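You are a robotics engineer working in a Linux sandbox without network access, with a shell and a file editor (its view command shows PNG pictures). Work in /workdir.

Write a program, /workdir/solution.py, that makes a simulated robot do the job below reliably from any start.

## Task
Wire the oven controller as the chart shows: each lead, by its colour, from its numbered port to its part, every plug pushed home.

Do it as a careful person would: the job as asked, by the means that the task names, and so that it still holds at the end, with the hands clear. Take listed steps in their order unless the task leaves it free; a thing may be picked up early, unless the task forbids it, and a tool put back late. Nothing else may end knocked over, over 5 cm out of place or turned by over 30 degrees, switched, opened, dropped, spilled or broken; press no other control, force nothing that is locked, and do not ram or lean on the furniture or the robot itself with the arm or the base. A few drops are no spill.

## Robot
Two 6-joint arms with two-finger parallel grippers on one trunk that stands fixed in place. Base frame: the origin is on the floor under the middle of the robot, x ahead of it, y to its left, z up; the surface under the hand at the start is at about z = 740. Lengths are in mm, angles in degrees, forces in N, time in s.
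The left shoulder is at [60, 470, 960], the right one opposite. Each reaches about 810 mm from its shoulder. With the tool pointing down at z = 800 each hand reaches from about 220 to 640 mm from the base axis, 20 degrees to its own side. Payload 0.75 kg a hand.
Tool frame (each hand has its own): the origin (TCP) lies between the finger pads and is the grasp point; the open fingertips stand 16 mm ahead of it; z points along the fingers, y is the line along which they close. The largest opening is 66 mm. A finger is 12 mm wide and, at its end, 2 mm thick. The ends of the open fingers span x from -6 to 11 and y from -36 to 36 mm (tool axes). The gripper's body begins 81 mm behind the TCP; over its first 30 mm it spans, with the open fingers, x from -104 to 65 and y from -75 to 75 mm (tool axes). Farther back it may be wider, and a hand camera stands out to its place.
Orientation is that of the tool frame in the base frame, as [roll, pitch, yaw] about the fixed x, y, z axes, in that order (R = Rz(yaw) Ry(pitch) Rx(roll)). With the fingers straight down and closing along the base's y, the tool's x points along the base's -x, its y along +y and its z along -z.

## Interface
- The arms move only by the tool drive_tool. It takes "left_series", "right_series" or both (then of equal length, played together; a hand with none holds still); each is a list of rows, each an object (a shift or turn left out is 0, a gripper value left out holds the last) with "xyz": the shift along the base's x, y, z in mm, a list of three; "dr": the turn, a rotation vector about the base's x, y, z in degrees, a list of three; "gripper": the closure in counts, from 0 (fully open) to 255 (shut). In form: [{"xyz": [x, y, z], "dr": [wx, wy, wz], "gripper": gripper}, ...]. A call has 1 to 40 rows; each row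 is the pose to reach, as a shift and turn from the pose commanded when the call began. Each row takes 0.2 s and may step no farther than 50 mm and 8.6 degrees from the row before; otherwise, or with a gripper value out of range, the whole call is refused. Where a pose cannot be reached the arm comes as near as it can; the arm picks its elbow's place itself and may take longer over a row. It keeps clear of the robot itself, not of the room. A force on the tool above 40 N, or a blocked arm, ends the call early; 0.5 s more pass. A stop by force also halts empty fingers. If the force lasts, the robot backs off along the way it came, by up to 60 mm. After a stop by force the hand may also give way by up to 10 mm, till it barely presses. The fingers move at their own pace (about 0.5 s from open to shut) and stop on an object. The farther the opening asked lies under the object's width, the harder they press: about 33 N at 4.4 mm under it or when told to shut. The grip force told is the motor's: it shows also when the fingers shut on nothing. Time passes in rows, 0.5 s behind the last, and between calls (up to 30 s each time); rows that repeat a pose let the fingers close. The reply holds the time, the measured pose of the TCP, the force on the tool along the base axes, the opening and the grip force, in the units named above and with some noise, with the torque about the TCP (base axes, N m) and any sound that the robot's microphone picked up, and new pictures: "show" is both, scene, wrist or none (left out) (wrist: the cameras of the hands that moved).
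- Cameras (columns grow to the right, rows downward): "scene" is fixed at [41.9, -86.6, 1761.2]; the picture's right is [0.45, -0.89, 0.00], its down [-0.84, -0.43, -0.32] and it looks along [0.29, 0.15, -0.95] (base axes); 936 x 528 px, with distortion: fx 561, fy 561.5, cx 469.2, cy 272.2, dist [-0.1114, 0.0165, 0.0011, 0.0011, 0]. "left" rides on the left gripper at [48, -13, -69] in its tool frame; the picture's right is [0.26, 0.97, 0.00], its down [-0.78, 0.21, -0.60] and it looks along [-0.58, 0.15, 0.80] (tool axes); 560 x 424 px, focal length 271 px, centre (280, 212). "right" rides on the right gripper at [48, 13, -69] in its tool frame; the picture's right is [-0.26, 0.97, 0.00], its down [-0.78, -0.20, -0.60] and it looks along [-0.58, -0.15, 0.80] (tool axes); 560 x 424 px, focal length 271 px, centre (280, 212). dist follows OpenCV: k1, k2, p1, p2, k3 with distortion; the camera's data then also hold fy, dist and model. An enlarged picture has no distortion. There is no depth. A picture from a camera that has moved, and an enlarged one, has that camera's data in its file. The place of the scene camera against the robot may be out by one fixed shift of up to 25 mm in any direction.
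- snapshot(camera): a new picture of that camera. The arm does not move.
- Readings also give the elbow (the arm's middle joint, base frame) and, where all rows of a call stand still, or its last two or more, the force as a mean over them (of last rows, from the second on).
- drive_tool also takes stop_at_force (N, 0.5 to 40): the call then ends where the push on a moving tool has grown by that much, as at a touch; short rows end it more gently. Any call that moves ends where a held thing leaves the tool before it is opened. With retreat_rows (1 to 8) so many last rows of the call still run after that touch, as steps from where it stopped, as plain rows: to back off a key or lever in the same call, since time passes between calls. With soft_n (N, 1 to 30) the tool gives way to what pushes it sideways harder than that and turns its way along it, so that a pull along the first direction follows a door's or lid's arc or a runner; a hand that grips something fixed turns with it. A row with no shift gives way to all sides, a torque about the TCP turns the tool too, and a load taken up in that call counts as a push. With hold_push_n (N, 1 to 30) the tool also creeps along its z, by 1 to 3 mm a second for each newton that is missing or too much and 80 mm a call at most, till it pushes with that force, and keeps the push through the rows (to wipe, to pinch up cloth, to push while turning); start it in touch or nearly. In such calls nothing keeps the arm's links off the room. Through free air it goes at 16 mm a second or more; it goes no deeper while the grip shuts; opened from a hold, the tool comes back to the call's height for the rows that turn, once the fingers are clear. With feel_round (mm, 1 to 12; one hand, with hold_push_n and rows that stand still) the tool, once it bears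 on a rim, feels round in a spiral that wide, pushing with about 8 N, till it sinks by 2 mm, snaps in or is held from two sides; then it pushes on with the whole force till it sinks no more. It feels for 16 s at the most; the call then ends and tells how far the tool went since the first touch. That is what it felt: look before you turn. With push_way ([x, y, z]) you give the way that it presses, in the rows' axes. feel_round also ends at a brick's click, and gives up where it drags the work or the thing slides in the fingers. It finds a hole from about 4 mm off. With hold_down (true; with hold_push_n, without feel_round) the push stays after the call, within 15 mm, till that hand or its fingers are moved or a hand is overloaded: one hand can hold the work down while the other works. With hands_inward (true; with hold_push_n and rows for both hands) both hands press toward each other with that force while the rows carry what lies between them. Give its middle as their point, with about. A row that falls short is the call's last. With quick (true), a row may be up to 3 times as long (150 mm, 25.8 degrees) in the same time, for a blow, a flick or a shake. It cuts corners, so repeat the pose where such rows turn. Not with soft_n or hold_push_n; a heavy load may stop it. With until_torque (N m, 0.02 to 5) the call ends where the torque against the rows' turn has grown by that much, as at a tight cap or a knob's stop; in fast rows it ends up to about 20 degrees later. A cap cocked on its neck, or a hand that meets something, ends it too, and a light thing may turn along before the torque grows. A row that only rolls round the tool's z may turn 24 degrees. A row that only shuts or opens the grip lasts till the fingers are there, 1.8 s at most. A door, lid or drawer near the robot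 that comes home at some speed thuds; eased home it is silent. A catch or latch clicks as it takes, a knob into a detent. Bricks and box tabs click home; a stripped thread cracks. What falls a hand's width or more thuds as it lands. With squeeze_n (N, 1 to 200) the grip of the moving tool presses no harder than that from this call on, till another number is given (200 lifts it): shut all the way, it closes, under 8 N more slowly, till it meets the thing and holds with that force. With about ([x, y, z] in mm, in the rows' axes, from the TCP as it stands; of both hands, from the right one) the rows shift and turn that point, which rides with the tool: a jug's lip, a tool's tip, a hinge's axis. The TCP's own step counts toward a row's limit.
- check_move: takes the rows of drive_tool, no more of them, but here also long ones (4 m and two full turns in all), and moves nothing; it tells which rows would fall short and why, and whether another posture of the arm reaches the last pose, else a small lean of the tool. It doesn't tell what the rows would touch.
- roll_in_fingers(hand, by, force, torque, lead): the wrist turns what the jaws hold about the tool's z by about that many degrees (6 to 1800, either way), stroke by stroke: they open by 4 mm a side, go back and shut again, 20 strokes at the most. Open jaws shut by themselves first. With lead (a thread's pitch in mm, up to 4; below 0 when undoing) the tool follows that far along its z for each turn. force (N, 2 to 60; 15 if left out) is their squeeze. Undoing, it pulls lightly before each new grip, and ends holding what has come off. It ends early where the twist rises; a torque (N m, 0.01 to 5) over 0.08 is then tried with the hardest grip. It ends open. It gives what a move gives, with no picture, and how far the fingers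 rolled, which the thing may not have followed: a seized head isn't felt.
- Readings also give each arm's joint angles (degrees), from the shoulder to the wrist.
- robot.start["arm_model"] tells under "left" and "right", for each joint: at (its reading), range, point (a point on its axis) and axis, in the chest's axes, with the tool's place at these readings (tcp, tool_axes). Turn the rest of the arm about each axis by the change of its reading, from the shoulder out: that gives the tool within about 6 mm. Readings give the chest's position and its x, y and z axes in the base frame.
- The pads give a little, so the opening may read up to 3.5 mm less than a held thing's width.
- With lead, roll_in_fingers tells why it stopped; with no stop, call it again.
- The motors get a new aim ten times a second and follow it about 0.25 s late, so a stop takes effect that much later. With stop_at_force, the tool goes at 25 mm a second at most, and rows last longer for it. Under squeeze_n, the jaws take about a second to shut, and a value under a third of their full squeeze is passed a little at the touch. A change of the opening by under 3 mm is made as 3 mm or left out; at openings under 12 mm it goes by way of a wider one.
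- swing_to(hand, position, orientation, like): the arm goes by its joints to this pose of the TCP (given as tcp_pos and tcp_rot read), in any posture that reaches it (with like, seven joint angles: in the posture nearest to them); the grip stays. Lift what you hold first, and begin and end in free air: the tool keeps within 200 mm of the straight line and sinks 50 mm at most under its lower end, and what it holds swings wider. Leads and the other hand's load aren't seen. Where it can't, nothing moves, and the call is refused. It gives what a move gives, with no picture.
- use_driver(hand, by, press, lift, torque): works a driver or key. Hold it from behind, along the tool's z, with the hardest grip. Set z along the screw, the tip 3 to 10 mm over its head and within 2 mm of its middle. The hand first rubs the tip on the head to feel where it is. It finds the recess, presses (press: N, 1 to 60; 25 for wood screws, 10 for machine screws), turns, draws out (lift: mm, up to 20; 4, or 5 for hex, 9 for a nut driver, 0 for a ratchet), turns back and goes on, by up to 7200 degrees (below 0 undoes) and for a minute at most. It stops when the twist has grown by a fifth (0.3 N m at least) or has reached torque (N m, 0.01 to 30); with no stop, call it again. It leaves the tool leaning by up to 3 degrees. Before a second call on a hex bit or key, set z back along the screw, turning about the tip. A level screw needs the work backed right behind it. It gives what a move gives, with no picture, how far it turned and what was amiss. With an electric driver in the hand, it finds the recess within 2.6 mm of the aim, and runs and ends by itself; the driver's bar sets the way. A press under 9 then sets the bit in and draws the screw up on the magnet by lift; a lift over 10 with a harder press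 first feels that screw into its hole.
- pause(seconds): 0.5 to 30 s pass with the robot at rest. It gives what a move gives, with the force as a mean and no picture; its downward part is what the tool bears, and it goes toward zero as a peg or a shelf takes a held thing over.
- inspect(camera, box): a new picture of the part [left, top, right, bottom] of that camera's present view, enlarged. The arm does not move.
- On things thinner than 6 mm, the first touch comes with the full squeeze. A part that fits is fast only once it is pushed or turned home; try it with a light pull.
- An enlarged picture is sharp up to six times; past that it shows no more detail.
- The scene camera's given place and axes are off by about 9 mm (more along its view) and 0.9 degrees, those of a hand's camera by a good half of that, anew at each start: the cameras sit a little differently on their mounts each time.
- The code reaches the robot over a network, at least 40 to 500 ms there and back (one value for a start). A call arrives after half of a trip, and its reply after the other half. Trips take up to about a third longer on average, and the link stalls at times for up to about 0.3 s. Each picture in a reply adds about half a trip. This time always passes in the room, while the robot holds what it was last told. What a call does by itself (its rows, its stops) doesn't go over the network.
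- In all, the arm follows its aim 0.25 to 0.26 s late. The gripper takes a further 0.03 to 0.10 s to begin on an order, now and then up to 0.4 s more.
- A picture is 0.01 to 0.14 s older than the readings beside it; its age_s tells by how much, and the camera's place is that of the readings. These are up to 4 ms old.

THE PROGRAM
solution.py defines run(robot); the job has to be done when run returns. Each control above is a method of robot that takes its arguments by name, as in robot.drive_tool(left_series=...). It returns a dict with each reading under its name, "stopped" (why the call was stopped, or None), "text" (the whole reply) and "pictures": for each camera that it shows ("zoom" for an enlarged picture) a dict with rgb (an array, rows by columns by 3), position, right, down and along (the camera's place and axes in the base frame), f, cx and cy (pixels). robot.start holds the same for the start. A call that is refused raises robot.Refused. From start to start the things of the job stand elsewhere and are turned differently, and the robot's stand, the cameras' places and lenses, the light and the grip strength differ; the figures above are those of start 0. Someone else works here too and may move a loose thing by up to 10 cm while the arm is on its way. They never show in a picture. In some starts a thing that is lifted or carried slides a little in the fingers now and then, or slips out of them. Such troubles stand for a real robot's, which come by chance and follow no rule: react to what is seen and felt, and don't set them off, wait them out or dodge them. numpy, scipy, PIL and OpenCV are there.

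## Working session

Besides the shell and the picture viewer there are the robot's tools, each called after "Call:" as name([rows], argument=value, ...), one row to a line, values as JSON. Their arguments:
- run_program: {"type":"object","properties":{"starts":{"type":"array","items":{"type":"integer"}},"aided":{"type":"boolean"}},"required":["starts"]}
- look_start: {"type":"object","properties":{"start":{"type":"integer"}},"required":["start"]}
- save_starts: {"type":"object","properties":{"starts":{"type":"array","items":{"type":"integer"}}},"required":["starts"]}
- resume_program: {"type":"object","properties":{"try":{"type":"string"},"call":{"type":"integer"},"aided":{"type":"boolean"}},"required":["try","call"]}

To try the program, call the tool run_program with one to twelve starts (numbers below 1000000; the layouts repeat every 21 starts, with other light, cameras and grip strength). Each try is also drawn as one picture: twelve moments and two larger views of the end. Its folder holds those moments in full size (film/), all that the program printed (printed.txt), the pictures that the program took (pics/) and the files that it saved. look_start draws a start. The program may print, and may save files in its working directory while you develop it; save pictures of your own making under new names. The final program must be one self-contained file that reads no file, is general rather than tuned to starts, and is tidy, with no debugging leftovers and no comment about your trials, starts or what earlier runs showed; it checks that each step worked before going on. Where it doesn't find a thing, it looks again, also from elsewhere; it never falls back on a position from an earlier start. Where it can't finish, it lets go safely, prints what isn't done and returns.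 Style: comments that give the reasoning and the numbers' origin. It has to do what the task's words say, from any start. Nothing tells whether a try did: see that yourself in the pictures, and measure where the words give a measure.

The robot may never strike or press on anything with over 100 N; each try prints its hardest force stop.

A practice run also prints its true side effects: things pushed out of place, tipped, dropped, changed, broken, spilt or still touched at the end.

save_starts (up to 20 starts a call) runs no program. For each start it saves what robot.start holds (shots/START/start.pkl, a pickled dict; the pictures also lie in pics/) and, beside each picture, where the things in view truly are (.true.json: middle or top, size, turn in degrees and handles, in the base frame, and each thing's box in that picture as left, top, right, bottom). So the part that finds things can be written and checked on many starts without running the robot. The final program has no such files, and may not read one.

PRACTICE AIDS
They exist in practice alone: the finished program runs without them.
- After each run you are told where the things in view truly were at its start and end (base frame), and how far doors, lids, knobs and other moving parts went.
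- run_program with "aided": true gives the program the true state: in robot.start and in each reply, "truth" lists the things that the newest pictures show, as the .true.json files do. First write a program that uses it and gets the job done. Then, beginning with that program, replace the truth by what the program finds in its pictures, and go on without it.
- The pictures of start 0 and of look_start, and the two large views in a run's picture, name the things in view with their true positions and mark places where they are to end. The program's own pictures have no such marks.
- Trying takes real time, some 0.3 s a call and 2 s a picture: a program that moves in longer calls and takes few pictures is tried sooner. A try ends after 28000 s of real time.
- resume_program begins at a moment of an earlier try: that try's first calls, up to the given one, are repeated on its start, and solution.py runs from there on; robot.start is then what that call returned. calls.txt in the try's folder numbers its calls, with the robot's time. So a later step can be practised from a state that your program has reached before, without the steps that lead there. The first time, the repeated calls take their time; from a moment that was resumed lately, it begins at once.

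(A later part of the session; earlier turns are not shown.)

```bash
cd /workdir && cat src/f_hand.py; cat dev/pick_data.py; cat dev/ed.py
```

```text
class Trouble(Exception):
    """A step has not worked out; the plan is made anew from what is then seen."""


class HeldBack(Trouble):
    """A hand has not got where it was sent: something is in its way, or a cord is caught."""


class Arm:
    """One arm with its hand and camera. Poses are in the board's frame and true,
    that is, with the calibration's offsets taken in."""

    STIFFNESS = np.array([2.7, 4.0, 6.0, 1.1, 1.8, 1.3])  # N m a degree: the readings' torque over the joints' lag
    TRAVEL_Z = 120.0  # here the rail and the housing pass over the tallest knob

    def __init__(self, robot, side):
        self.robot, self.side, self.calibration = robot, side, None
        chest = frame(np.transpose(robot.start["chest axes"]), robot.start["chest position"])
        self.kinematics = Kinematics(robot.start["arm_model"][side], chest)
        self.play = Play()
        self.read(robot.start)
        self.first_posture = robot.start[side + "_joint angles"]
        self.aim = self.resting_aim()  # the pose last commanded, from which the rows count
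        self.first_view = View(robot.start["pictures"][side])
        self.nominal = self.mount = inv(self.told) @ self.first_view.told

    def read(self, reply):
        axes = Rotation.from_euler("xyz", reply[self.side + "_tcp_rot"], degrees=True).as_matrix()
        self.told = frame(axes, reply[self.side + "_tcp_pos"])
        self.joints = self.kinematics.inverse(self.told, np.array(reply[self.side + "_joint angles"])[TURNING])
        self.opening = reply[self.side + "_opening"]
        self.force = np.array(reply[self.side + "_contact_force"])

    def resting_aim(self):
        """The command that holds a hand at rest here, with each joint in the middle of its play."""
        slopes = self.kinematics.forward(self.joints)[1]
        return self.kinematics.forward(self.joints + self.play.lead(0, slopes))[0]

    def board(self):
        return self.calibration.board(self.side)

    def tool(self):
        true = self.joints + self.calibration.offsets(self.side, self.joints)
        return inv(self.board()) @ self.kinematics.forward(true)[0]

    def camera(self):
        return self.tool() @ self.mount

    def joints_for(self, goal, near):
        true = self.kinematics.inverse(self.board() @ goal, near)
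        return true - self.calibration.offsets(self.side, near)

    def strain(self, goal):
        return self.kinematics.strain(self.board() @ goal)

    def ways(self, start, end):
        """The way each joint turns from one pose to the other."""
        joints = self.joints_for(start, self.joints)
        return Play.ways(self.joints_for(end, joints) - joints)

    def reading(self, start, end, push):
        """The force that the motors will tell on this way: the push and their own friction."""
        slopes = self.kinematics.forward(self.joints_for(start, self.joints))[1]
        levers = np.vstack([slopes[:3], np.degrees(slopes[3:]) / 1000])
        friction = np.linalg.solve(levers.T, self.ways(start, end) * Play.HALF * self.STIFFNESS)
        return np.linalg.norm(friction[3:] + push * X)

    def holds(self):
        """The pads give, so a barrel of 14 mm reads as about 12.5."""
        return 10.5 < self.opening < 14

    def picture(self):
        view = View(self.robot.snapshot(camera=self.side)["pictures"][self.side])
        mask_fingers(view, self.mount, self.opening)
        record(self, view)
        return view

    def enlarged(self, camera, point, half):
        """A picture of what lies within half (pixels across and down) of point; camera is in the same frame."""
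        middle = np.clip(self.first_view.pixels(camera, point), half, self.first_view.size - half)
        box = [int(side) for side in np.r_[middle - half, middle + half]]
        return View(self.robot.inspect(camera=self.side, box=box)["pictures"]["zoom"])

    def wake(self, attempt):
        """Finds the fingers and the board in a first picture; tells whether it could.
        Against a dark background the fingers show only in part, so a better view is tried first."""
        view = View(self.robot.snapshot(camera=self.side)["pictures"][self.side])
        mount, share = find_mount(view, self.nominal, self.opening, attempt)
        if share < 0.88 - 0.05 * attempt:
            return False
        self.mount = mount
        mask_fingers(view, mount, self.opening)
        return self.locate(view, ())

    def find_held(self, colour, expected):
        """The held plug's pose in the tool's frame, from an enlarged picture of the fingertips."""
        view = self.enlarged(self.mount, expected[:3, 3], (106, 80))
        held = find_barrel(view, self.mount, colour, expected, (4, 2.5, 8),
                           lambda points: clear_of_fingers(points, self.mount[:3, 3], self.opening), 0.42)
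        if held is None:
            raise Trouble(f"the {colour} plug does not sit well in the fingers")
        return held

    def locate(self, view, wired):
        """Improves the calibration with what the picture shows of the board. Tells whether it could."""
        camera, slopes, prior = self.calibration.predict(self)
        empty = [name for name in SOCKETS if name not in wired]
        start, least = np.zeros(6), 20
        if np.sqrt(np.trace(prior[:3, :3])) > 1.0:  # degrees; too vague to go for the nearest edges
            root, score = np.linalg.cholesky(prior), board_score(view, camera)
            best, _ = search(lambda z: score(z @ root.T) - 0.5 * (z ** 2).sum(1), np.ones(6),
                             [(1, 2000), (0.4, 800), (0.2, 400), (0.1, 300), (0.05, 300)])
            start, least = root @ best, 100
        # A true match finds 85 % of the outline or more. One that has locked
        # on to neighbouring edges finds less, and is then tried from other starts.
        fits = []
        for scatter in np.random.default_rng(0).normal(size=(8, 6)) * [0.2, 0.2, 0.2, 4, 3, 3]:
            fits.append(Fit([view], lambda eye: board_outline(eye, empty), lambda x: nudge(camera, x), prior,
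                            (12, 8, 5, 3, 2, 2) if fits else (7, 5, 3, 2, 2), start + scatter * bool(fits)))
            if fits[-1].share > 0.85:
                break
        fit = max(fits, key=lambda fit: fit.found)
        good = fit.found >= least and fit.share > 0.7
        log('locate', self.side, fit.x, fit.found, fit.share, good, len(fits))
        if good:
            self.calibration.update(slopes, prior, fit)
        return good

    def order(self, control, **arguments):
        try:
            reply = control(**arguments)
        except self.robot.Refused as refusal:
            raise Trouble(f"a move was refused: {refusal}") from refusal
        self.read(reply)
        return reply

    def send(self, aims, opening=None):
        """Drives through commanded poses. Gives the reply; its "stopped" tells of an early end."""
        steps = []
        for before, aim in zip([self.aim] + aims, aims):
            change = gap(aim, before)
            count = int(max(np.linalg.norm(change[3:]) / 48, np.linalg.norm(change[:3]) / 8.3)) + 1
            steps += [nudge(before, change * k / count) for k in range(1, count + 1)]
        grip = {} if opening is None else {"gripper": int(round(255 * (1 - opening / WIDEST)))}
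        for first in range(0, len(steps), 40):
            changes = [gap(step, self.aim) for step in steps[first:first + 40]]
            rows = [{"xyz": change[3:].tolist(), "dr": change[:3].tolist(), **grip} for change in changes]
            reply = self.order(self.robot.drive_tool, **{self.side + "_series": rows})
            self.aim = nudge(self.aim, changes[-1])
            log('send', self.side, len(rows), self.tool()[:3, 3], 'q', self.joints.round(), 'lag', self.kinematics.inverse(self.aim, self.joints) - self.joints, 'F', self.force, self.opening, reply['stopped'] or '', *[l for l in reply['text'].split('\n') if 'heard' in l])
            if reply["stopped"] or "out of reach" in reply["text"]:
                self.lose_aim()
                break
        return reply

    def lose_aim(self):
        """The robot has given up the pose that was asked, so the rows count from about where the hand is."""
        self.play.restart()
        self.aim = self.resting_aim()

    def ease_off(self):
        """Takes a push back, 12 mm of command at a time. The robot may give up a blocked pose between calls,
        without a word, and going on would then pull. A command 28 mm ahead that still holds shows as 5 N or more."""
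        for _ in range(7):
            ahead = gap(self.aim, self.resting_aim())
            far = np.linalg.norm(ahead[3:])
            if far > 28 and -self.force @ ahead[3:] / far < 2:
                self.lose_aim()
            elif far > 28:
                self.send([nudge(self.aim, -ahead * 12 / far)] * 2)
        self.go(self.tool(), push=0)

    def go(self, *goals, pace=35.0, ways=None, push=None, aside=0.0, opening=None, within=25.0):
        """Straight lines through the goals, pace mm a row, each joint commanded
        ahead by its play in the way it turns (or in the given ways). With push, a force along
        x in N, and aside, one across it, the hand is in touch with something: each joint then also
        gets the command that its share of that load bends out of it, so the hand stays in line."""
        here, joints, aims = self.tool(), self.joints, []
        first = joints
        for goal in goals:
            change = gap(goal, here)
            count = int(max(np.linalg.norm(change[3:]) / pace, np.linalg.norm(change[:3]) / 6)) + 1
            for k in range(1, count + 1):
                before, joints = joints, self.joints_for(nudge(here, change * k / count), joints)
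                turning = Play.ways((joints - before) * count) if ways is None else ways
                slopes = self.kinematics.forward(joints)[1]
                lead = self.play.lead(turning, slopes)
                if push is not None:
                    lead += np.degrees(slopes[3:].T) / 1000 @ self.board()[:3, :3] @ (push * X + aside) / self.STIFFNESS
                aims.append(self.kinematics.forward(joints + lead)[0])
            here = goal
        reply = self.send(aims + aims[-1:], opening)
        log('   miss', gap(self.tool(), here))
        if not push and apart(self.aim, self.told) > 70:  # a command that still held would have tripped the force stop
            self.lose_aim()
        if push is not None:
            return reply
        held_back = apart(here, self.tool()) > within
        tugged = held_back and self.holds()  # a cord's pull is not to be learnt as play
        if apart(self.aim, aims[-1]) < 0.01 and not tugged:
            if held_back:
                self.play.doubt()  # it may be the play that is wrong, and not the hand that is caught
            if ways is not None:
                turning = turning * ((self.joints - first) * turning > 0.03)  # only those that did turn so
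            lags = self.kinematics.inverse(self.aim, self.joints) - self.joints
            self.play.learn(turning, slopes, lags, np.linalg.norm(joints - first))
        if held_back or reply["stopped"]:
            raise HeldBack(f"the {self.side} hand was held back")
        return reply

    def creep(self, *goals, within=10.0):
        """A call for each 20 mm, so that a cord drawing taut is felt before
        it is tugged. The hand then goes back the way it came."""
        trail = [self.tool()]
        try:
            for goal in goals:
                start, change = trail[-1], gap(goal, trail[-1])
                count = int(np.linalg.norm(change[3:]) / 20) + 1
                for k in range(1, count + 1):
                    trail.append(nudge(start, change * k / count))
                    self.go(trail[-1], within=within)
        except HeldBack:
            self.go(*trail[-2::-1])
            raise

    def facing(self, place):
        """The level way from the shoulder to place, and its heading."""
        way = unit((place - carry(inv(self.board()), self.kinematics.shoulder)) * [1, 1, 0])
        return way, np.degrees(np.arctan2(way[..., 1], way[..., 0]))

    def unwind(self):
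        """No straight line brings back a wrist that has flipped over or run up against a stop.
        Shoulder and elbow then lift the hand into free air, where it swings to the posture that it began in."""
        twist, bend, roll = self.joints[3:]
        if self.holds() or bend > 0 and abs(twist) < 110 and abs(roll) < 170:
            return
        place = np.array([-170, self.tool()[1, 3], 280])  # clear of the board and of the trunk
        goal = hand_pose(place, self.facing(place)[1])
        eased = self.joints * [1, 1, 1, 0.9, 1, 0.85]  # off the stops
        raised = np.r_[self.joints_for(goal, np.take(self.first_posture, TURNING))[:3], eased[3:]]
        self.send([self.kinematics.forward(joints)[0] for joints in np.linspace(eased, raised, 15)])
        log('RAISED', self.side, self.tool()[:3, 3], self.joints.round())
        if self.tool()[2, 3] < 220:
            raise HeldBack(f"the {self.side} hand does not rise")
        goal = self.board() @ goal
        self.order(self.robot.swing_to, hand=self.side, position=goal[:3, 3].tolist(), like=list(self.first_posture),
                   orientation=Rotation.from_matrix(goal[:3, :3]).as_euler("xyz", degrees=True).tolist())
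        log('UNWIND', self.side, self.tool()[:3, 3], self.joints.round())
        self.lose_aim()

    def travel(self, goal, opening=None, wary=False):
        """Up, across and down to goal. A long turn goes by way of facing outward,
        as the other way round would wind the wrist up."""
        self.unwind()
        start, end = (shifted(T, max(self.TRAVEL_Z - T[2, 3], 0) * Z) for T in (self.tool(), goal))
        first, last = (wrapped(heading_of(T @ FINGERS_DOWN) - self.facing(T[:3, 3])[1]) for T in (start, end))
        between = spaced([*start[:3, 3], first], [*end[:3, 3], last], int(abs(last - first) / 100))
        way = [start, *(hand_pose(place, self.facing(place)[1] + turned) for *place, turned in between), end]
        way = [T for T in way if min(np.abs(gap(T, other)).max() for other in (self.tool(), goal)) > 10]
        if wary:
            self.creep(*way, goal)
        else:
            self.go(*way, goal, pace=45, opening=opening)

    def outlook(self, place, height):
        """A pose from which place shows in the half of the picture that the fingers
        leave free: between straight under the camera and 35 degrees ahead."""
        way, heading = self.facing(place)
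        poses = []
        for back, lean in ((0.2, 0), (0.4, 0), (0.6, 8), (0.8, 15), (1.1, 25)):
            x, y, _ = place - back * height * way
            poses.append(hand_pose((min(x, -45), y, height), heading, lean))
        return poses[np.argmin(self.strain(np.array(poses)) + 0.3 * np.arange(len(poses)))]

    def aloft(self, y, x, z, lean):
        """A pose high over the table that faces outward and leans about so far, as the arm's reach allows."""
        place, leans = np.array([x, y, z], float), np.arange(0, 91, 10)
        poses = np.array([hand_pose(place, self.facing(place)[1], each) for each in leans])
        return poses[np.argmin(self.strain(poses) + ((leans - lean) / 40) ** 2)]

    def open_to(self, opening):
        self.send([self.aim], opening)


class Stroke:
    """The hand's way as it pushes a plug in. mouth is the plug's pose at depth 0, hold the tool's in the plug's frame.

    An elbow that stretches adds 20 N or more of friction to the force reading, which would trip the 40 N stop.
    So once the pin is guided, the hand swings a little about the plug, just so that the elbow bends instead.
    A pin that is loaded sideways jams in the socket, and the readings do not tell to which side. So a plug
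    that sticks is wiggled: it slides on as the load passes through zero."""

    GUIDED, END = 13.0, HOME + 4  # depths; the hand goes past home if the plug slides in the fingers
    ROLLS, PITCHES = (0, -0.25, 0.25, -0.5, 0.5), (0, 0.2, 0.42)  # the swings to choose from, in degrees a mm
    MOST_WIGGLES = 48  # by then the push is 32 N, which with the joints' friction trips the 40 N stop

    def __init__(self, arm, mouth, hold):
        self.arm, self.mouth, self.hold = arm, mouth, hold
        self.pads = carry(hold, ((TIP_FRONT + TIP_BACK) / 2, 0, TIP_Z - 4))[0] * X
        self.swing = min(product(self.ROLLS, self.PITCHES), key=self.price)
        self.wiggles = 0
        log('swing', self.swing, arm.reading(self.tool_at(20), self.tool_at(HOME), 20))

    def price(self, swing):
        """The force reading with this swing, and surcharges in N: any swing loads
        the pin sideways, and a wrist that it brings near straight could flip over."""
        reading = self.arm.reading(self.tool_at(20, swing), self.tool_at(HOME, swing), 20)
        bend = self.arm.joints_for(self.tool_at(self.END, swing), self.arm.joints)[4]
        return reading + 4 * abs(swing[0]) + 12 * swing[1] + 5 * max(0, 13 - bend)

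    def depth(self):
        return carry(inv(self.mouth) @ self.arm.tool() @ inv(self.hold), self.pads)[0] - self.pads[0]

    def tool_at(self, depth, swing=None):
        """The tool's pose with the plug so deep."""
        roll, pitch = np.multiply(swing or self.swing, max(0, depth - self.GUIDED))
        return self.mouth @ pose(depth * X + self.pads, pitch=pitch, roll=roll) @ pose(-self.pads) @ self.hold

    def firmest(self):
        """The socket's spring takes 11 to 21 N. The push grows only slowly past that, as force tightens a jam."""
        return 20 + self.wiggles / 4

    def aside(self):
        """The force across the pin. It sweeps to and fro, eight steps along each line: up, sideways, then askew."""
        angle = np.radians((90, 0, 45, 135)[self.wiggles // 8 % 4])
        return 0.6 * self.firmest() * np.sin(np.pi * self.wiggles / 4) * (np.cos(angle) * Y + np.sin(angle) * Z)

    def go_to(self, depth, force=None):
        ahead = 1 if depth > self.GUIDED else -1  # the joints' ways are taken on this side of where the swing begins
        ways = ahead * self.arm.ways(self.tool_at(depth), self.tool_at(depth + 10 * ahead))
        return self.arm.go(self.tool_at(depth), ways=ways, push=force, aside=self.aside())
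# collects the overview and hover picture of every hoist and of every pick with cords near or a raised fit
import re,glob,sys,pickle,numpy as np; sys.path.insert(0,'.'); from lib0 import stream
out=[]
for run in sorted(sum((glob.glob(f'runs/{p}_*') for p in sys.argv[1:]),[])):
    picks=[];pics=[];cur=None
    for l in open(run+'/log.txt'):
        n=int(l[1:].split()[0]) if l.startswith('[') else 0
        if ' picture ' in l: pics.append(n)
        elif ' MOVE ' in l: move=l
        elif ' hover ' in l:
            m=re.search(r'MOVE (\w+) \[([^\]]*)\]',move)
            cur=dict(run=run[5:],n=pics[-2:],colour=m[1],flat=np.array(m[2].split(),float),hoist='HOIST' in move,hover=np.array(re.search(r'\[([^\]]*)\] \d+ ',l.split('hover')[1])[1].split(),float),near=False,low=0); picks.append(cur)
        elif ' cords ' in l: cur['near']='True' in l; cur['low']=float(l.split()[-1])
    picks=[p for p in picks if p['hoist'] or p['near'] or p['hover'][2]>2.5 or abs(p['hover'][4])>8]
    V={};f=open(run+'/views.pkl','rb')
    while True:
        try: v=pickle.load(f); V[v['n']]=v
        except EOFError: break
    want={n for p in picks for n in p['n']}; P={}; k=0
    for part in sorted(glob.glob(run+'/tape*.pkl')):
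        f=open(part,'rb')
        while k<=max(want):
            try: t=pickle.load(f)
            except EOFError: break
            if k in want: P[k]=next(iter(t[2]['pictures'].values()))
            k+=1
    with open('tmp/picks.pkl','ab') as f:
        for p in picks: pickle.dump(dict(p,views=[(P[n],V[n]) for n in p['n']]),f)
def sub(fn, old, new):
    fn='/workdir/src/'+fn+'.py'
    s=open(fn).read()
    assert s.count(old)==1, (fn, old, s.count(old))
    open(fn,'w').write(s.replace(old,new))
def between(fn, start, end, new):
    fn='/workdir/src/'+fn+'.py'
    s=open(fn).read()
    assert s.count(start)==1, (fn, start, s.count(start))
    a=s.index(start); b=s.index(end,a+1) if end else len(s)
    open(fn,'w').write(s[:a]+new+s[b:])
```

```bash
cd /workdir && cat src/a_geometry.py src/b_fitting.py; sed -n 1,140p src/c_models.py
```

```text
"""Wires the oven controller as its chart shows.

The arms' readings are degrees and millimetres off, so all work is done in the
board's own frame: every hand picture that shows the board refines a calibration
of the arm that took it. The chart is read from a picture. The leads lie through
one another, so each is first lifted free and laid out where no other will cover
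it. It is then walked to its two sockets, changing hands on the table where one
arm's reach ends. Each plug is lined up by the hand's camera and pushed until it
snaps, and its seat is measured in a picture, then and again at the end.

Lengths are in mm, angles in degrees, forces in N.
"""

from collections import Counter, namedtuple
from contextlib import suppress
from itertools import permutations, product

import cv2
import numpy as np
from scipy.spatial.transform import Rotation

# ---------------------------------------------------------------- poses
# A pose is a 4 x 4 matrix. A small change of pose is six numbers: a rotation
# vector in degrees and a shift in mm.


def unit(v):
    v = np.asarray(v, float)
    return v / (np.linalg.norm(v, axis=-1, keepdims=True) + 1e-12)


def turn(rotvec):
    return Rotation.from_rotvec(np.array(rotvec, float), degrees=True).as_matrix()


def pose(position=(0, 0, 0), heading=0.0, pitch=0.0, roll=0.0):
    """Pose whose x axis has this heading and points up by pitch."""
    T = np.eye(4)
    T[:3, :3] = Rotation.from_euler("xyz", [roll, -pitch, heading], degrees=True).as_matrix()
    T[:3, 3] = position
    return T


def frame(axes, position):
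    """Pose from axes (columns) that may be a little out of square."""
    u, _, vt = np.linalg.svd(np.array(axes, float))
    T = pose(position)
    T[:3, :3] = u @ vt
    return T


def inv(T):
    return np.linalg.inv(T)


def carry(T, points):
    return np.asarray(points, float) @ T[:3, :3].T + T[:3, 3]


def nudge(T, change):
    """T turned about its own origin and shifted, in its parent's axes."""
    moved = T.copy()
    moved[:3, :3] = turn(change[:3]) @ T[:3, :3]
    moved[:3, 3] += change[3:]
    return moved


def shifted(T, shift):
    return pose(shift) @ T


def gap(goal, T):
    """The change that nudges T onto goal."""
    rotvec = Rotation.from_matrix(goal[:3, :3] @ T[:3, :3].T).as_rotvec(degrees=True)
    return np.r_[rotvec, goal[:3, 3] - T[:3, 3]]


def apart(A, B):
    return np.linalg.norm(A[:3, 3] - B[:3, 3])


def heading_of(T):
    return np.degrees(np.arctan2(T[..., 1, 0], T[..., 0, 0]))


def flat(T):
    """x, y and heading, for one pose or many."""
    return np.stack([T[..., 0, 3], T[..., 1, 3], heading_of(T)], -1)


def wrapped(angle):
    return (angle + 180) % 360 - 180


def spaced(a, b, count):
    """Points evenly spread between a and b, without the ends."""
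    return np.linspace(np.array(a, float), np.array(b, float), count + 2)[1:-1]


# ---------------------------------------------------------------- pictures


def tone(rgb):
    """Brightness and two hue values as logarithms, so that exposure and colour
    cast only add a constant. The 12 keeps the grain of dark pixels down."""
    r, g, b = np.moveaxis(np.log(np.asarray(rgb, np.float32) + 12), -1, 0)
    return np.stack([(r + g + b) / 3, r - g, g - b], -1)


def sample(image, uv):
    """Image values at sub-pixel places."""
    rows = np.float32(uv).reshape(-1, uv.shape[-2], 2)
    values = cv2.remap(image, rows[..., 0], rows[..., 1], cv2.INTER_LINEAR,
                       borderMode=cv2.BORDER_REPLICATE)
    return values.reshape(uv.shape[:-1] + image.shape[2:])


class View:
    """A picture with its lens. free marks the pixels that no finger hides."""

    def __init__(self, picture):
        self.f = float(picture["f"])
        self.centre = np.array([picture["cx"], picture["cy"]], float)
        rgb = picture["rgb"]
        if "dist" in picture:
            lens = np.array([[self.f, 0, self.centre[0]],
                             [0, picture.get("fy", self.f), self.centre[1]], [0, 0, 1]])
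            square = lens.copy()
            square[1, 1] = self.f
            rgb = cv2.undistort(rgb, lens, np.array(picture["dist"], float), None, square)
        self.rgb = rgb.astype(np.float32)
        self.size = np.array(rgb.shape[1::-1])
        self.free = np.ones(rgb.shape[:2], np.float32)
        axes = np.column_stack([picture["right"], picture["down"], picture["along"]])
        self.told = frame(axes, picture["position"])

    def pixels(self, camera, points):
        seen = (np.asarray(points, float) - camera[:3, 3]) @ camera[:3, :3]
        return self.project(seen)

    def project(self, seen):
        return self.centre + self.f * seen[..., :2] / np.maximum(seen[..., 2:], 1e-3)

    def pixels_for(self, camera, changes, points):
        """The points' pixels for each of many changes of the camera's pose."""
        eyes, axes = camera[:3, 3] + changes[:, 3:], turn(changes[:, :3]) @ camera[:3, :3]
        return np.clip(self.project((points - eyes[:, None]) @ axes), -9, 9999)

    def shows(self, uv):
        inside = ((uv > 2) & (uv < self.size - 3)).all(-1)
        return inside & (sample(self.free, np.clip(uv, -9, 9999)) > 0.5)

    def tones(self):
        """Tone of each pixel against the grey that fills most of a picture: the table."""
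        tones = tone(self.rgb)
        some = tones[::4, ::4][self.free[::4, ::4] > 0.5]
        grey = some[(np.hypot(some[:, 1], some[:, 2]) < 0.22) & (some[:, 0] > 4.2)]
        return tones - np.median(grey if len(grey) > 50 else some, axis=0)


class Outline:
    """Points on a thing's visible edges, each with the edge's direction, the way
    out of the thing, and how the colour changes that way (zero: unknown)."""

    def __init__(self):
        self.pieces = []

    def add(self, points, along, outward, step=(0, 0, 0), keep=True):
        columns = [np.broadcast_to(np.array(c, float), points.shape)
                   for c in (points, along, outward, unit(step))]
        self.pieces.append(np.stack(columns)[:, np.broadcast_to(keep, len(points))])

    def arrays(self):
        return np.concatenate(self.pieces, axis=1)


def find_edges(view, uv, normals, steps, reach):
    """Offset along each normal to the best edge within reach pixels, and its strength."""
    t = np.arange(-reach - 1, reach + 1.01, 0.5)
    line = uv[:, None] + t[:, None] * normals[:, None]
    sideways = normals[:, None, ::-1] * [1, -1]
    profile = sum(sample(view.rgb, line + k * sideways) for k in (-1, 0, 1)) / 3
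    slope = profile[:, 2:] - profile[:, :-2]
    strength = np.where(steps.any(1)[:, None], (slope * steps[:, None]).sum(2),
                        np.linalg.norm(slope, axis=2))
    before, here, after, t = strength[:, :-2], strength[:, 1:-1], strength[:, 2:], t[2:-2]
    peaks = np.where((here >= before) & (here > after), here, 0)
    best = np.argmax(peaks * np.exp(-0.5 * (t / (0.8 * reach + 0.5)) ** 2), axis=1)
    at = np.arange(len(uv)), best
    bend = np.minimum(before[at] - 2 * here[at] + after[at], -1e-6)
    return t[best] + np.clip(0.25 * (before[at] - after[at]) / bend, -0.5, 0.5), peaks[at]


class Fit:
    """Lays a model's outline on the edges of pictures from one camera pose.

    outline(eye) gives the model's edges as seen from eye, camera(x) the camera's
    pose in the model's frame for unknowns x, which are 0 with covariance prior
    beforehand. The search narrows through reaches (pixels). Afterwards x and
    covariance hold the result, found the count of points that lie on an edge,
    and share their part of all that should show."""

    NOISE = 0.6  # pixels; edges scatter by 0.2, but neighbours err alike

    def __init__(self, views, outline, camera, prior, reaches, start=None):
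        self.x = np.zeros(len(prior)) if start is None else np.array(start, float)
        self.covariance, self.found, self.share = prior, 0, 0.0
        belief = np.linalg.inv(prior)
        for reach in reaches:
            eye = camera(self.x)
            others = [camera(self.x + 0.01 * e) for e in np.eye(len(prior))]
            model = outline(eye[:3, 3])
            measured = [self.measure(view, model, eye, others, reach) for view in views]
            slopes, offsets, trust = (np.concatenate(m) for m in zip(*measured))
            if len(offsets) < 6:
                return
            change = np.zeros(len(prior))
            for width in np.geomspace(reach, max(reach / 4, 1.0), 6):
                weight = trust / (1 + ((offsets - slopes @ change) / width) ** 2) ** 2
                weight /= max(self.NOISE, 0.15 * reach) ** 2
                information = slopes.T @ (weight[:, None] * slopes) + belief
                change = np.linalg.solve(information, slopes.T @ (weight * offsets) - belief @ self.x)
            self.x = self.x + change
        on_edge = (np.abs(offsets - slopes @ change) < 1.0) & (trust > 0.3)
        self.covariance = np.linalg.inv(information)
        self.found, self.share = int(on_edge.sum()), float(on_edge.mean())

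    @staticmethod
    def measure(view, model, eye, others, reach):
        points, along, outward, steps = model[:, view.shows(view.pixels(eye, model[0]))]
        if not len(points):
            return np.zeros((0, len(others))), np.zeros(0), np.zeros(0)
        uv = view.pixels(eye, points)
        normals = unit(view.pixels(eye, points + 0.1 * along) - uv)[:, ::-1] * [1, -1]
        normals *= np.sign(((view.pixels(eye, points + 0.1 * outward) - uv) * normals).sum(1))[:, None]
        offsets, strength = find_edges(view, uv, normals, steps, reach)
        slopes = np.stack([((view.pixels(o, points) - uv) * normals).sum(1) for o in others], 1)
        # Grain alone makes slopes of up to 4 grey levels a pixel.
        return slopes / 0.01, offsets, np.clip(strength / 4 - 1, 0, 1)


def search(score, spread, rounds, seed=0):
    """Best x of score(many x), by drawing ever closer round the best so far."""
    random = np.random.default_rng(seed)
    best = np.zeros((1, len(spread)))
    for scale, count in rounds:
        drawn = best[random.integers(len(best), size=count)]
        x = np.vstack([best, drawn + random.normal(size=drawn.shape) * spread * scale])
        scores = np.concatenate([score(part) for part in np.array_split(x, 1 + len(x) // 500)])
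        order = np.argsort(-scores)
        best = x[order[:max(3, int(25 * scale))]]
    return best[0], scores[order[0]]


# ---------------------------------------------------------------- the board
# All work is laid out in the board's frame: the origin is on the table under
# port 3, x runs into the board, y to the left, z up. The sizes are measured
# from enlarged pictures; where the board stands is found anew on each run.

SOCKET_Z, SOCKET_RADIUS = 40.0, 3.6
PLATE_TOP, PLATE_ENDS, ROUNDING = 8.0, (-461.0, 382.0), 4.7
LABEL_Z = (63.9, 82.2)
DISPLAY = (20.8, 94.3, 79.3, 103.1)
KNOBS = {"SONDA": 160.0, "GAS": 115.0, "FAISCA": 148.0, "ALARME": 135.0}  # tops of what stands on the boxes
# name: middle y, width, depth, top, label width, colour (the table being grey 115)
BOXES = {
    "FONTE": (310.0, 99.6, 80.5, 89.4, 58.3, (40, 42, 46)),
    "SONDA": (185.0, 69.8, 80.5, 89.4, 58.3, (45, 80, 130)),
    "controller": (0.0, 210.0, 90.3, 109.4, 0, (150, 150, 150)),
    "GAS": (-195.0, 74.9, 80.5, 89.4, 58.3, (140, 115, 25)),
    "FAISCA": (-300.0, 69.8, 80.5, 89.4, 58.3, (120, 35, 35)),
    "ALARME": (-395.0, 69.8, 80.5, 89.4, 58.3, (85, 92, 105)),
}
PARTS = [name for name in BOXES if name != "controller"]
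SOCKETS = {f"port {n}": 40.0 * (3 - n) for n in range(1, 6)}
SOCKETS.update({name: BOXES[name][0] for name in PARTS})
CORNERS = np.array([[[0, y - w / 2, PLATE_TOP], [depth, y + w / 2, top]]
                    for y, w, depth, top, _, _ in BOXES.values()])
LIGHTER, DARKER, LESS_BROWN = (1, 1, 1), (-1, -1, -1), (0, 0.4, 1)
X, Y, Z = np.eye(3)


def clear_of_boxes(points, eye):
    """Which points no box hides from eye."""
    way = (eye - points)[:, None] + 1e-9
    near = (CORNERS[:, 0] + 1.5 - points[:, None]) / way
    far = (CORNERS[:, 1] - 1.5 - points[:, None]) / way
    enters, leaves = np.minimum(near, far).max(2), np.maximum(near, far).min(2)
    return ~((leaves > enters) & (leaves > 0)).any(1)


def board_outline(eye, empty=tuple(SOCKETS)):
    """Empty sockets, labels, the display, the plate's foot and the boxes' silhouettes."""
    outline = Outline()
    angle = np.linspace(0, 2 * np.pi, 16, endpoint=False)
    ring = np.outer(np.cos(angle), Y) + np.outer(np.sin(angle), Z)
    for name in empty:
        middle = np.array([0, SOCKETS[name], SOCKET_Z])
        outline.add(middle + SOCKET_RADIUS * ring, np.cross(X, ring), ring, LIGHTER)
    labels = [(y - w / 2, y + w / 2, *LABEL_Z, DARKER) for y, _, _, _, w, _ in BOXES.values() if w]
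    for y0, y1, z0, z1, step in labels + [(*DISPLAY, LIGHTER)]:
        for z, out in ((z0, -Z), (z1, Z)):
            outline.add(spaced([0, y0, z], [0, y1, z], 12), Y, out, step)
        for y, out in ((y0, -Y), (y1, Y)):
            outline.add(spaced([0, y, z0], [0, y, z1], 6), Z, out, step)
    foot = spaced([0.5, PLATE_ENDS[0], 0.8], [0.5, PLATE_ENDS[1], 0.8], 100)
    outline.add(foot, Y, -X - Z, LESS_BROWN)
    # A rounded edge shows where the line of sight grazes it.
    for core in CORNERS + [[ROUNDING], [-ROUNDING]]:
        for axis, along in enumerate((X, Y, Z)):
            for ends in ((0, 0), (0, 1), (1, 0), (1, 1)):
                pick = np.insert(ends, axis, 0)
                start = core[pick, range(3)]
                length = core[1, axis] - core[0, axis]
                out = (2 * pick - 1) * (1 - along)
                grazing = unit(np.cross(along, start - eye))
                grazing *= np.sign(grazing @ out)
                if (grazing * out > -1e-9).all():
                    edge = spaced(start, start + length * along, int(length / 9))
                    outline.add(edge + ROUNDING * grazing, along, grazing)
    model = outline.arrays()
    return model[:, clear_of_boxes(model[0], eye)]


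def board_patches(eye):
    """Points on the board's faces with their tones, for a first rough match."""
    points, colours = [], []

    def patch(low, high, colour, pitch=9.0):
        grid = [spaced(a, b, max(1, int((b - a) / pitch))) for a, b in zip(low, high)]
        grid = np.stack(np.meshgrid(*grid), -1).reshape(-1, 3)
        points.append(grid)
        colours.append(np.tile(colour, (len(grid), 1)))

    for (low, high), (y, _, _, top, label, colour) in zip(CORNERS, BOXES.values()):
        patch(low, [0, high[1], 53 if label else 30], colour)
        patch([0, low[1], top], high, 1.25 * np.array(colour), 14)
        if label:
            patch([0, y - label / 2, LABEL_Z[0]], [0, y + label / 2, LABEL_Z[1]], (130, 130, 130), 6)
    patch([0, DISPLAY[0], DISPLAY[2]], [0, DISPLAY[1], DISPLAY[3]], (40, 35, 35), 7)
    patch([0, PLATE_ENDS[0], 5], [0, PLATE_ENDS[1], 5], (125, 98, 70))
    patch([-22, PLATE_ENDS[0], 0], [-22, PLATE_ENDS[1], 0], (115, 115, 115))
    for (left, _), (_, right) in zip(CORNERS, CORNERS[1:]):
        patch([0, right[1], PLATE_TOP], [30, left[1], PLATE_TOP], (110, 85, 60), 7)
    points, colours = np.vstack(points), np.vstack(colours)
    seen = clear_of_boxes(points, eye)
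    return points[seen], tone(colours[seen]) - tone([115, 115, 115])


def likeness(tones, expected, width=0.25):
    """1 where tones match, falling to 0; brightness counts half, as shading changes it."""
    return np.exp(-0.5 * (((tones - expected) * [0.5, 1, 1]) ** 2).sum(-1) / width ** 2)


# ---------------------------------------------------------------- a plug
# Its frame: the origin in the middle of the coloured barrel, x along the pin.
# Barrel 14 by 28 mm, pin 30 mm, black sleeve 10 mm.

BARREL_RADIUS, BARREL_HALF = 7.0, 13.9
PIN_RADIUS, PIN_TIP = 3.1, 43.5
SLEEVE_END, SLEEVE_RADII = -24.0, (3.0, 3.85)
HOME = PIN_TIP - BARREL_HALF  # the tip's depth when the barrel meets the face
# colour: its two hue values against the table's grey, measured on the barrels
HUES = {"red": (1.0, 0.07), "green": (-0.75, 0.55), "blue": (-0.4, -0.56), "yellow": (0.18, 1.1)}
COLOURS = [*HUES, "white"]
# colour: how red, green and blue change from the barrel to something grey
FADING = {"red": (-2, 1, 1), "green": (1, -1.6, 0.4), "blue": (1, 0.3, -1.5),
          "yellow": (-0.7, -0.6, 1.3), "white": DARKER}


def lying(plug):
    """This pose laid flat on the table."""
    return pose(np.r_[plug[:2, 3], BARREL_RADIUS], heading_of(plug))


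def in_line(socket, depth=HOME, roll=0.0):
    """A plug on a socket's axis, its tip that far past the face."""
    return pose((depth - PIN_TIP, SOCKETS[socket], SOCKET_Z), roll=roll)


def colour_maps(tones, surround):
    """For each lead colour, 0 to 1 for how well each pixel has it. Shade and gloss
    weaken a hue but do not turn it. White is grey that is a fifth or more
    brighter than the table round it."""
    hue, maps = tones[..., 1:], {}
    for colour, (a, b) in HUES.items():
        along, across = (hue @ way / (a * a + b * b) for way in ((a, b), (-b, a)))
        maps[colour] = np.clip(4 * along - 1, 0, 1) * np.clip(3 - 8 * np.abs(across) / (0.4 + np.abs(along)), 0, 1)
    grey = np.clip(3 - 15 * np.linalg.norm(hue, axis=-1), 0, 1)
    maps["white"] = grey * np.clip(8 * (tones[..., 0] - surround) - 1, 0, 1)
    return {colour: np.float32(shares) for colour, shares in maps.items()}


def plug_outline(eye, colour):
```

```bash
cd /workdir && sed -n 140,278p src/c_models.py; cat src/debug.py; cat lib0.py | head -60; cat build.sh; ls -la tmp/picks.pkl
```

```text
def plug_outline(eye, colour):
    outline = Outline()
    distance = np.hypot(eye[1], eye[2])
    toward = np.array([0, eye[1], eye[2]]) / distance
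    across = np.cross(X, toward)

    def sides(x0, x1, r0, r1, count, step):
        x, r = spaced(x0, x1, count)[:, None], spaced(r0, r1, count)[:, None]
        taper = (r1 - r0) / (x1 - x0)
        cosine = np.clip((r0 + taper * (eye[0] - x0)) / distance, -0.95, 0.95)
        for side in (-1, 1):
            out = cosine * toward + side * np.sqrt(1 - cosine ** 2) * across
            outline.add(x * X + r * out, X + taper * out, out, step)

    def rim(x, radius, facing, count, step):
        # Of an end that faces the eye the far half is silhouette, else the near half.
        angle = np.linspace(-1.15, 1.15, count) + np.pi * (facing * (eye[0] - x) > 0)
        out = np.outer(np.cos(angle), toward) + np.outer(np.sin(angle), across)
        along = np.cross(X, out)
        corner = (x - 0.8 * facing) * X + (radius - 0.8) * out  # rims are rounded by 0.8 mm
        grazing = unit(np.cross(along, corner - eye))
        grazing *= np.sign((grazing * (facing * X + out)).sum(1))[:, None]
        outline.add(corner + 0.8 * grazing, along, grazing, step)

    sides(-BARREL_HALF + 1, BARREL_HALF - 1, BARREL_RADIUS, BARREL_RADIUS, 14, FADING[colour])
    for facing in (-1, 1):
        rim(facing * BARREL_HALF, BARREL_RADIUS, facing, 13, FADING[colour])
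    sides(BARREL_HALF, PIN_TIP, PIN_RADIUS, PIN_RADIUS, 12, (0, 0, 0))  # bright metal may be lighter or darker
    rim(PIN_TIP, PIN_RADIUS, 1, 9, (0, 0, 0))
    sides(SLEEVE_END, -BARREL_HALF, *SLEEVE_RADII, 6, LIGHTER)
    if eye[0] < -BARREL_HALF:
        angle = np.linspace(-1.3, 1.3, 11)
        out = np.outer(np.cos(angle), toward) + np.outer(np.sin(angle), across)
        outline.add(-(BARREL_HALF + 0.3) * X + SLEEVE_RADII[1] * out, np.cross(X, out), out, LIGHTER)
    # Drop the points whose line of sight runs through another piece of the plug.
    model = outline.arrays()
    sight = model[0][:, None] + np.linspace(0.5, 40, 40)[:, None] * unit(eye - model[0])[:, None]
    joints = [SLEEVE_END, -BARREL_HALF, BARREL_HALF, PIN_TIP + 0.1]
    piece = np.searchsorted(joints, sight[..., 0])
    radius = np.array([2.6, 3.7, BARREL_RADIUS + 0.2, PIN_RADIUS + 0.2, 0])[piece]
    other = piece != np.searchsorted(joints, model[0][:, :1])
    return model[:, ~(other & (np.hypot(sight[..., 1], sight[..., 2]) < radius)).any(1)]


# ---------------------------------------------------------------- the chart
# A card of 420 by 304 mm that leans back by 29.5 degrees behind the board. Places on
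# it are y from its middle and z from its foot. Row n has port n's number, two plugs in
# the lead's colour, and the part's name in a frame of the part's colour.

CARD_LEAN = 29.5
ROW_Z = 241 - 40.3 * np.arange(5)
DIGIT_Y, ICON_YS, FRAME_YS = 158, (118, 110, 102, -38, -46, -54), (-65, -68, -187, -190)


def on_card(ys, zs):
    return np.array([(0, y, z) for y in ys for z in zs], float)


# ---------------------------------------------------------------- the fingers
# Each is a wedge, measured from pictures at several openings (tool frame).

WIDEST = 66.0
TIP_FRONT, TIP_BACK, TIP_Z, TIP_THICK = -1.8, 8.1, 16.0, 2.06
FRONT_EDGE = np.array([-0.355, 0.098, -1])  # from the tip up the inner face
BACK_EDGE = np.array([0.204, 0.426, -1])  # from the tip up the outer face


def finger_outline(opening):
    outline = Outline()
    for side in (-1, 1):
        mirror = np.array([1, side, 1])
        front = np.array([TIP_FRONT, opening / 2, TIP_Z]) * mirror
        back = np.array([TIP_BACK, opening / 2, TIP_Z]) * mirror
        outer = back + side * TIP_THICK * Y
        outline.add(spaced(front, front + 44 * FRONT_EDGE * mirror, 20), FRONT_EDGE * mirror, -side * Y, LIGHTER)
        outline.add(spaced(outer, outer + 32 * BACK_EDGE * mirror, 20), BACK_EDGE * mirror, side * Y + Z, LIGHTER)
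        outline.add(spaced(front, back, 10), X, -side * Y, LIGHTER)
    return outline.arrays()


def clear_of_fingers(points, eye, opening):
    """Which points between the fingers they do not hide from eye."""
    sight = points[:, None] + np.linspace(0.02, 0.6, 40)[:, None] * (eye - points)[:, None]
    x, y, up = sight[..., 0], np.abs(sight[..., 1]) - opening / 2, TIP_Z - sight[..., 2]
    return ~((up > 0) & (x > TIP_FRONT + up * FRONT_EDGE[0] - 0.5) & (x < TIP_BACK + up * BACK_EDGE[0] + 0.5)
             & (y > up * FRONT_EDGE[1] - 0.3) & (y < TIP_THICK + up * BACK_EDGE[1])).any(1)


def mask_fingers(view, mount, opening, margin=0.5):
    """Takes the fingers, grown by margin mm, and their round roots out of view.free."""
    for side in (-1, 1):
        def section(up):
            front, back = TIP_FRONT + up * FRONT_EDGE[0], TIP_BACK + up * BACK_EDGE[0]
            inner = opening / 2 + up * FRONT_EDGE[1] - margin
            outer = opening / 2 + TIP_THICK + up * BACK_EDGE[1] + margin
            return [(x, side * y, TIP_Z - up) for x in (front - margin, back + margin) for y in (inner, outer)]
        root = [(x, side * (opening / 2 + y), z) for x, z in ((29, -42), (29, -60), (10, -30), (-25, -70))
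                for y in (8, 60)]
        for solid in (section(-margin) + section(80), root):
            uv = np.clip(view.pixels(mount, solid), -5000, 5000)
            cv2.fillConvexPoly(view.free, cv2.convexHull(np.int32(np.round(uv))), 0)


FINGERS_DOWN = np.diag([-1.0, 1, -1, 1])


def hand_pose(position=(0, 0, 0), heading=0.0, lean=0.0):
    """The tool with its fingers down, their tips swung forward by lean."""
    return pose(position, heading, lean) @ FINGERS_DOWN


def grip_on_plug(lean, along=0.0, heading=0.0):
    """The tool's pose in a lying plug's frame: the middle of the fingertips' 10 mm
    on the barrel, and their lower corner 1 mm over the table."""
    past_axis = (BARREL_RADIUS - 1 - 5 * np.sin(np.radians(lean))) / np.cos(np.radians(lean))
    return hand_pose((along, 0, 0), heading, lean) @ pose((-(TIP_FRONT + TIP_BACK) / 2, 0, past_axis - TIP_Z))


def hand_points(opening):
    """Points on the parts of the hand that could touch the board, as the other hand's camera shows them."""
    def sheet(xs, ys, z):
        return [(x, y, z) for x in np.linspace(*xs, 4) for y in np.arange(ys[0], ys[1] + 1, 12.5)]
    fingers = [(x, side * (opening / 2 + y), TIP_Z - up) for up in range(0, 70, 8) for side in (-1, 1)
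               for x in (TIP_FRONT + up * FRONT_EDGE[0], TIP_BACK + up * BACK_EDGE[0])
               for y in (0, TIP_THICK + min(up, 40) * BACK_EDGE[1])]
    rail, housing = sheet((-30, 30), (-75, 75), -81), sheet((-104, -55), (-25, 25), -100)
    return np.array(fingers + rail + housing + sheet((40, 65), (-25, 25), -62))


def clearance(tool, points, wired):
    """How far these points of the hand stay from the board and the plugs in it."""
    solids = [*CORNERS, [[0, PLATE_ENDS[0], 0], [100, PLATE_ENDS[1], PLATE_TOP]]]
    solids += [[[22, SOCKETS[name] - 18, 0], [58, SOCKETS[name] + 18, top]] for name, top in KNOBS.items()]
    solids += [[[SLEEVE_END - BARREL_HALF, SOCKETS[name] - BARREL_RADIUS, SOCKET_Z - BARREL_RADIUS],
                [0, SOCKETS[name] + BARREL_RADIUS, SOCKET_Z + BARREL_RADIUS]] for name in wired]
    solids, points = np.array(solids), carry(tool, points)[:, None]
    return np.maximum(solids[:, 0] - points, points - solids[:, 1]).max(2).min()


import pickle, time, os
np.set_printoptions(suppress=True, precision=2, linewidth=250)
LOGFILE = ['log.txt']
NOW = dict(call=0, t=0.0, truth=None)
def log(*a):
    a = [round(float(x), 2) if isinstance(x, (float, np.floating)) else x for x in a]
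    if LOGFILE[0]:
        with open(LOGFILE[0], 'a') as f: print(f"[{NOW['call']} {NOW['t']:.0f}s]", *a, file=f)
    else: print(*a)
def pitch_of(T):
    return np.degrees(np.arcsin(np.clip(T[2, 0], -1, 1)))
def dump(name, thing):
    if LOGFILE[0] == 'log.txt':
        with open(name, 'ab') as f: pickle.dump(thing, f)
def record(arm, view):
    view.number = NOW['call']
    dump('views.pkl', dict(n=view.number, side=arm.side, mount=arm.mount, opening=arm.opening, tool=arm.tool(), board=arm.board(), joints=arm.joints))
    log('picture', arm.side, round(view.f))
def packed(reply, fn):
    out = dict(reply)
    out['pictures'] = {k: dict(p, rgb=fn(p['rgb'])) for k, p in (reply.get('pictures') or {}).items()}
    return out
def read_tape(name):
    import glob
    out = []
    for part in sorted(glob.glob(name.replace('tape.pkl', 'tape*.pkl'))):
        with open(part, 'rb') as f:
            while True:
                try: out.append(pickle.load(f))
                except EOFError: break
    return out
class TapeEnd(BaseException): pass
class Tape:
    """Records the robot's replies; with a tape, plays its first calls back before going live."""
    def __init__(self, robot, tape=None, upto=None):
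        self.robot, self.played = robot, read_tape(tape)[:None if upto is None else upto + 1] if tape else []
        self.Refused = robot.Refused if robot else RuntimeError
        NOW['call'] = -1
        self.start = self.call('start', {})
    def call(self, name, kw):
        NOW['call'] += 1
        if NOW['call'] < len(self.played):
            was, _, reply = self.played[NOW['call']]
            if was != name: raise TapeEnd(f'call {NOW["call"]}: {name} but tape has {was}')
            reply = packed(reply, lambda b: cv2.imdecode(b, 1))
        elif self.robot is None: raise TapeEnd('end')
        else: reply = self.robot.start if name == 'start' else getattr(self.robot, name)(**kw)
        dump(f"tape{NOW['call'] // 200:02d}.pkl", (name, kw, packed(reply, lambda a: cv2.imencode('.png', a)[1])))
        NOW['t'] = reply.get('time_s', NOW['t']); NOW['truth'] = reply.get('truth') or NOW['truth']
        return reply
    def __getattr__(self, name):
        return lambda **kw: self.call(name, kw)
import numpy as np, cv2, pickle
from scipy.spatial.transform import Rotation as Rot

def rpy(r): return Rot.from_euler('xyz', r, degrees=True).as_matrix()
def tool_R(yaw=0., lean=0.):
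    # fingers down, leaning forward by lean, heading yaw
    return Rot.from_euler('z', yaw, degrees=True).as_matrix() @ Rot.from_euler('y', -lean, degrees=True).as_matrix() @ np.diag([-1., 1., -1.])
class Bot:
    def __init__(s, robot):
        s.r = robot; s.last = robot.start; s.log=[]
    def pose(s, h):
        return np.array(s.last[h+'_tcp_pos'], float), rpy(s.last[h+'_tcp_rot'])
    def keep(s, rep, tag=''):
        if 'left_tcp_pos' in rep: s.last = rep
        s.log.append((tag, rep))
        return rep
    def rel(s, h, d=(0,0,0), w=(0,0,0), g=None, step=35., extra=1, **kw):
        d=np.array(d,float); w=np.array(w,float)
        n=int(max(1, np.ceil(np.linalg.norm(d)/step), np.ceil(np.linalg.norm(w)/7)))
        rows=[{'xyz':list(d*min(i,n)/n),'dr':list(w*min(i,n)/n)} for i in range(1,n+1+extra)]
        if g is not None:
            for r in rows: r['gripper']=g
        rep=s.r.drive_tool(**{h+'_series':rows}, **kw)
        s.keep(rep)
        p,R=s.pose(h)
        s.say(h,'rel',d.round(1),w.round(1),'->',p,rep[h+'_tcp_rot'],'F',rep[h+'_contact_force'],'op',rep[h+'_opening'],rep[h+'_grasp_force'],rep['stopped'],'t',rep['time_s'])
        return rep
    def to(s, h, p, R=None, **kw):
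        p0,R0=s.pose(h)
        w=np.zeros(3) if R is None else Rot.from_matrix(R@R0.T).as_rotvec(degrees=True)
        return s.rel(h, np.array(p)-p0, w, **kw)
    def save(s):
        pickle.dump(s.log, open('log.pkl','wb'))
    def say(s,*a):
        with open('log.txt','a') as f: print(*a,file=f)
def stream(fn):
    import pickle,glob
    out=[]
    for part in sorted(glob.glob(fn.replace('tape.pkl','tape*.pkl'))):
        with open(part,'rb') as f:
            while True:
                try: out.append(pickle.load(f))
                except EOFError: break
    return out
#!/bin/bash
# dev build: parts + debug + a tail (default dev/tail.py records a tape)
cd /workdir; cat src/a_*.py src/debug.py src/[b-z]_*.py ${@:-dev/tail.py} > solution.py; python3 -c "import ast;ast.parse(open('solution.py').read())"
-rw-r--r-- 1 agent agent 292712937 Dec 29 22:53 tmp/picks.pkl
```

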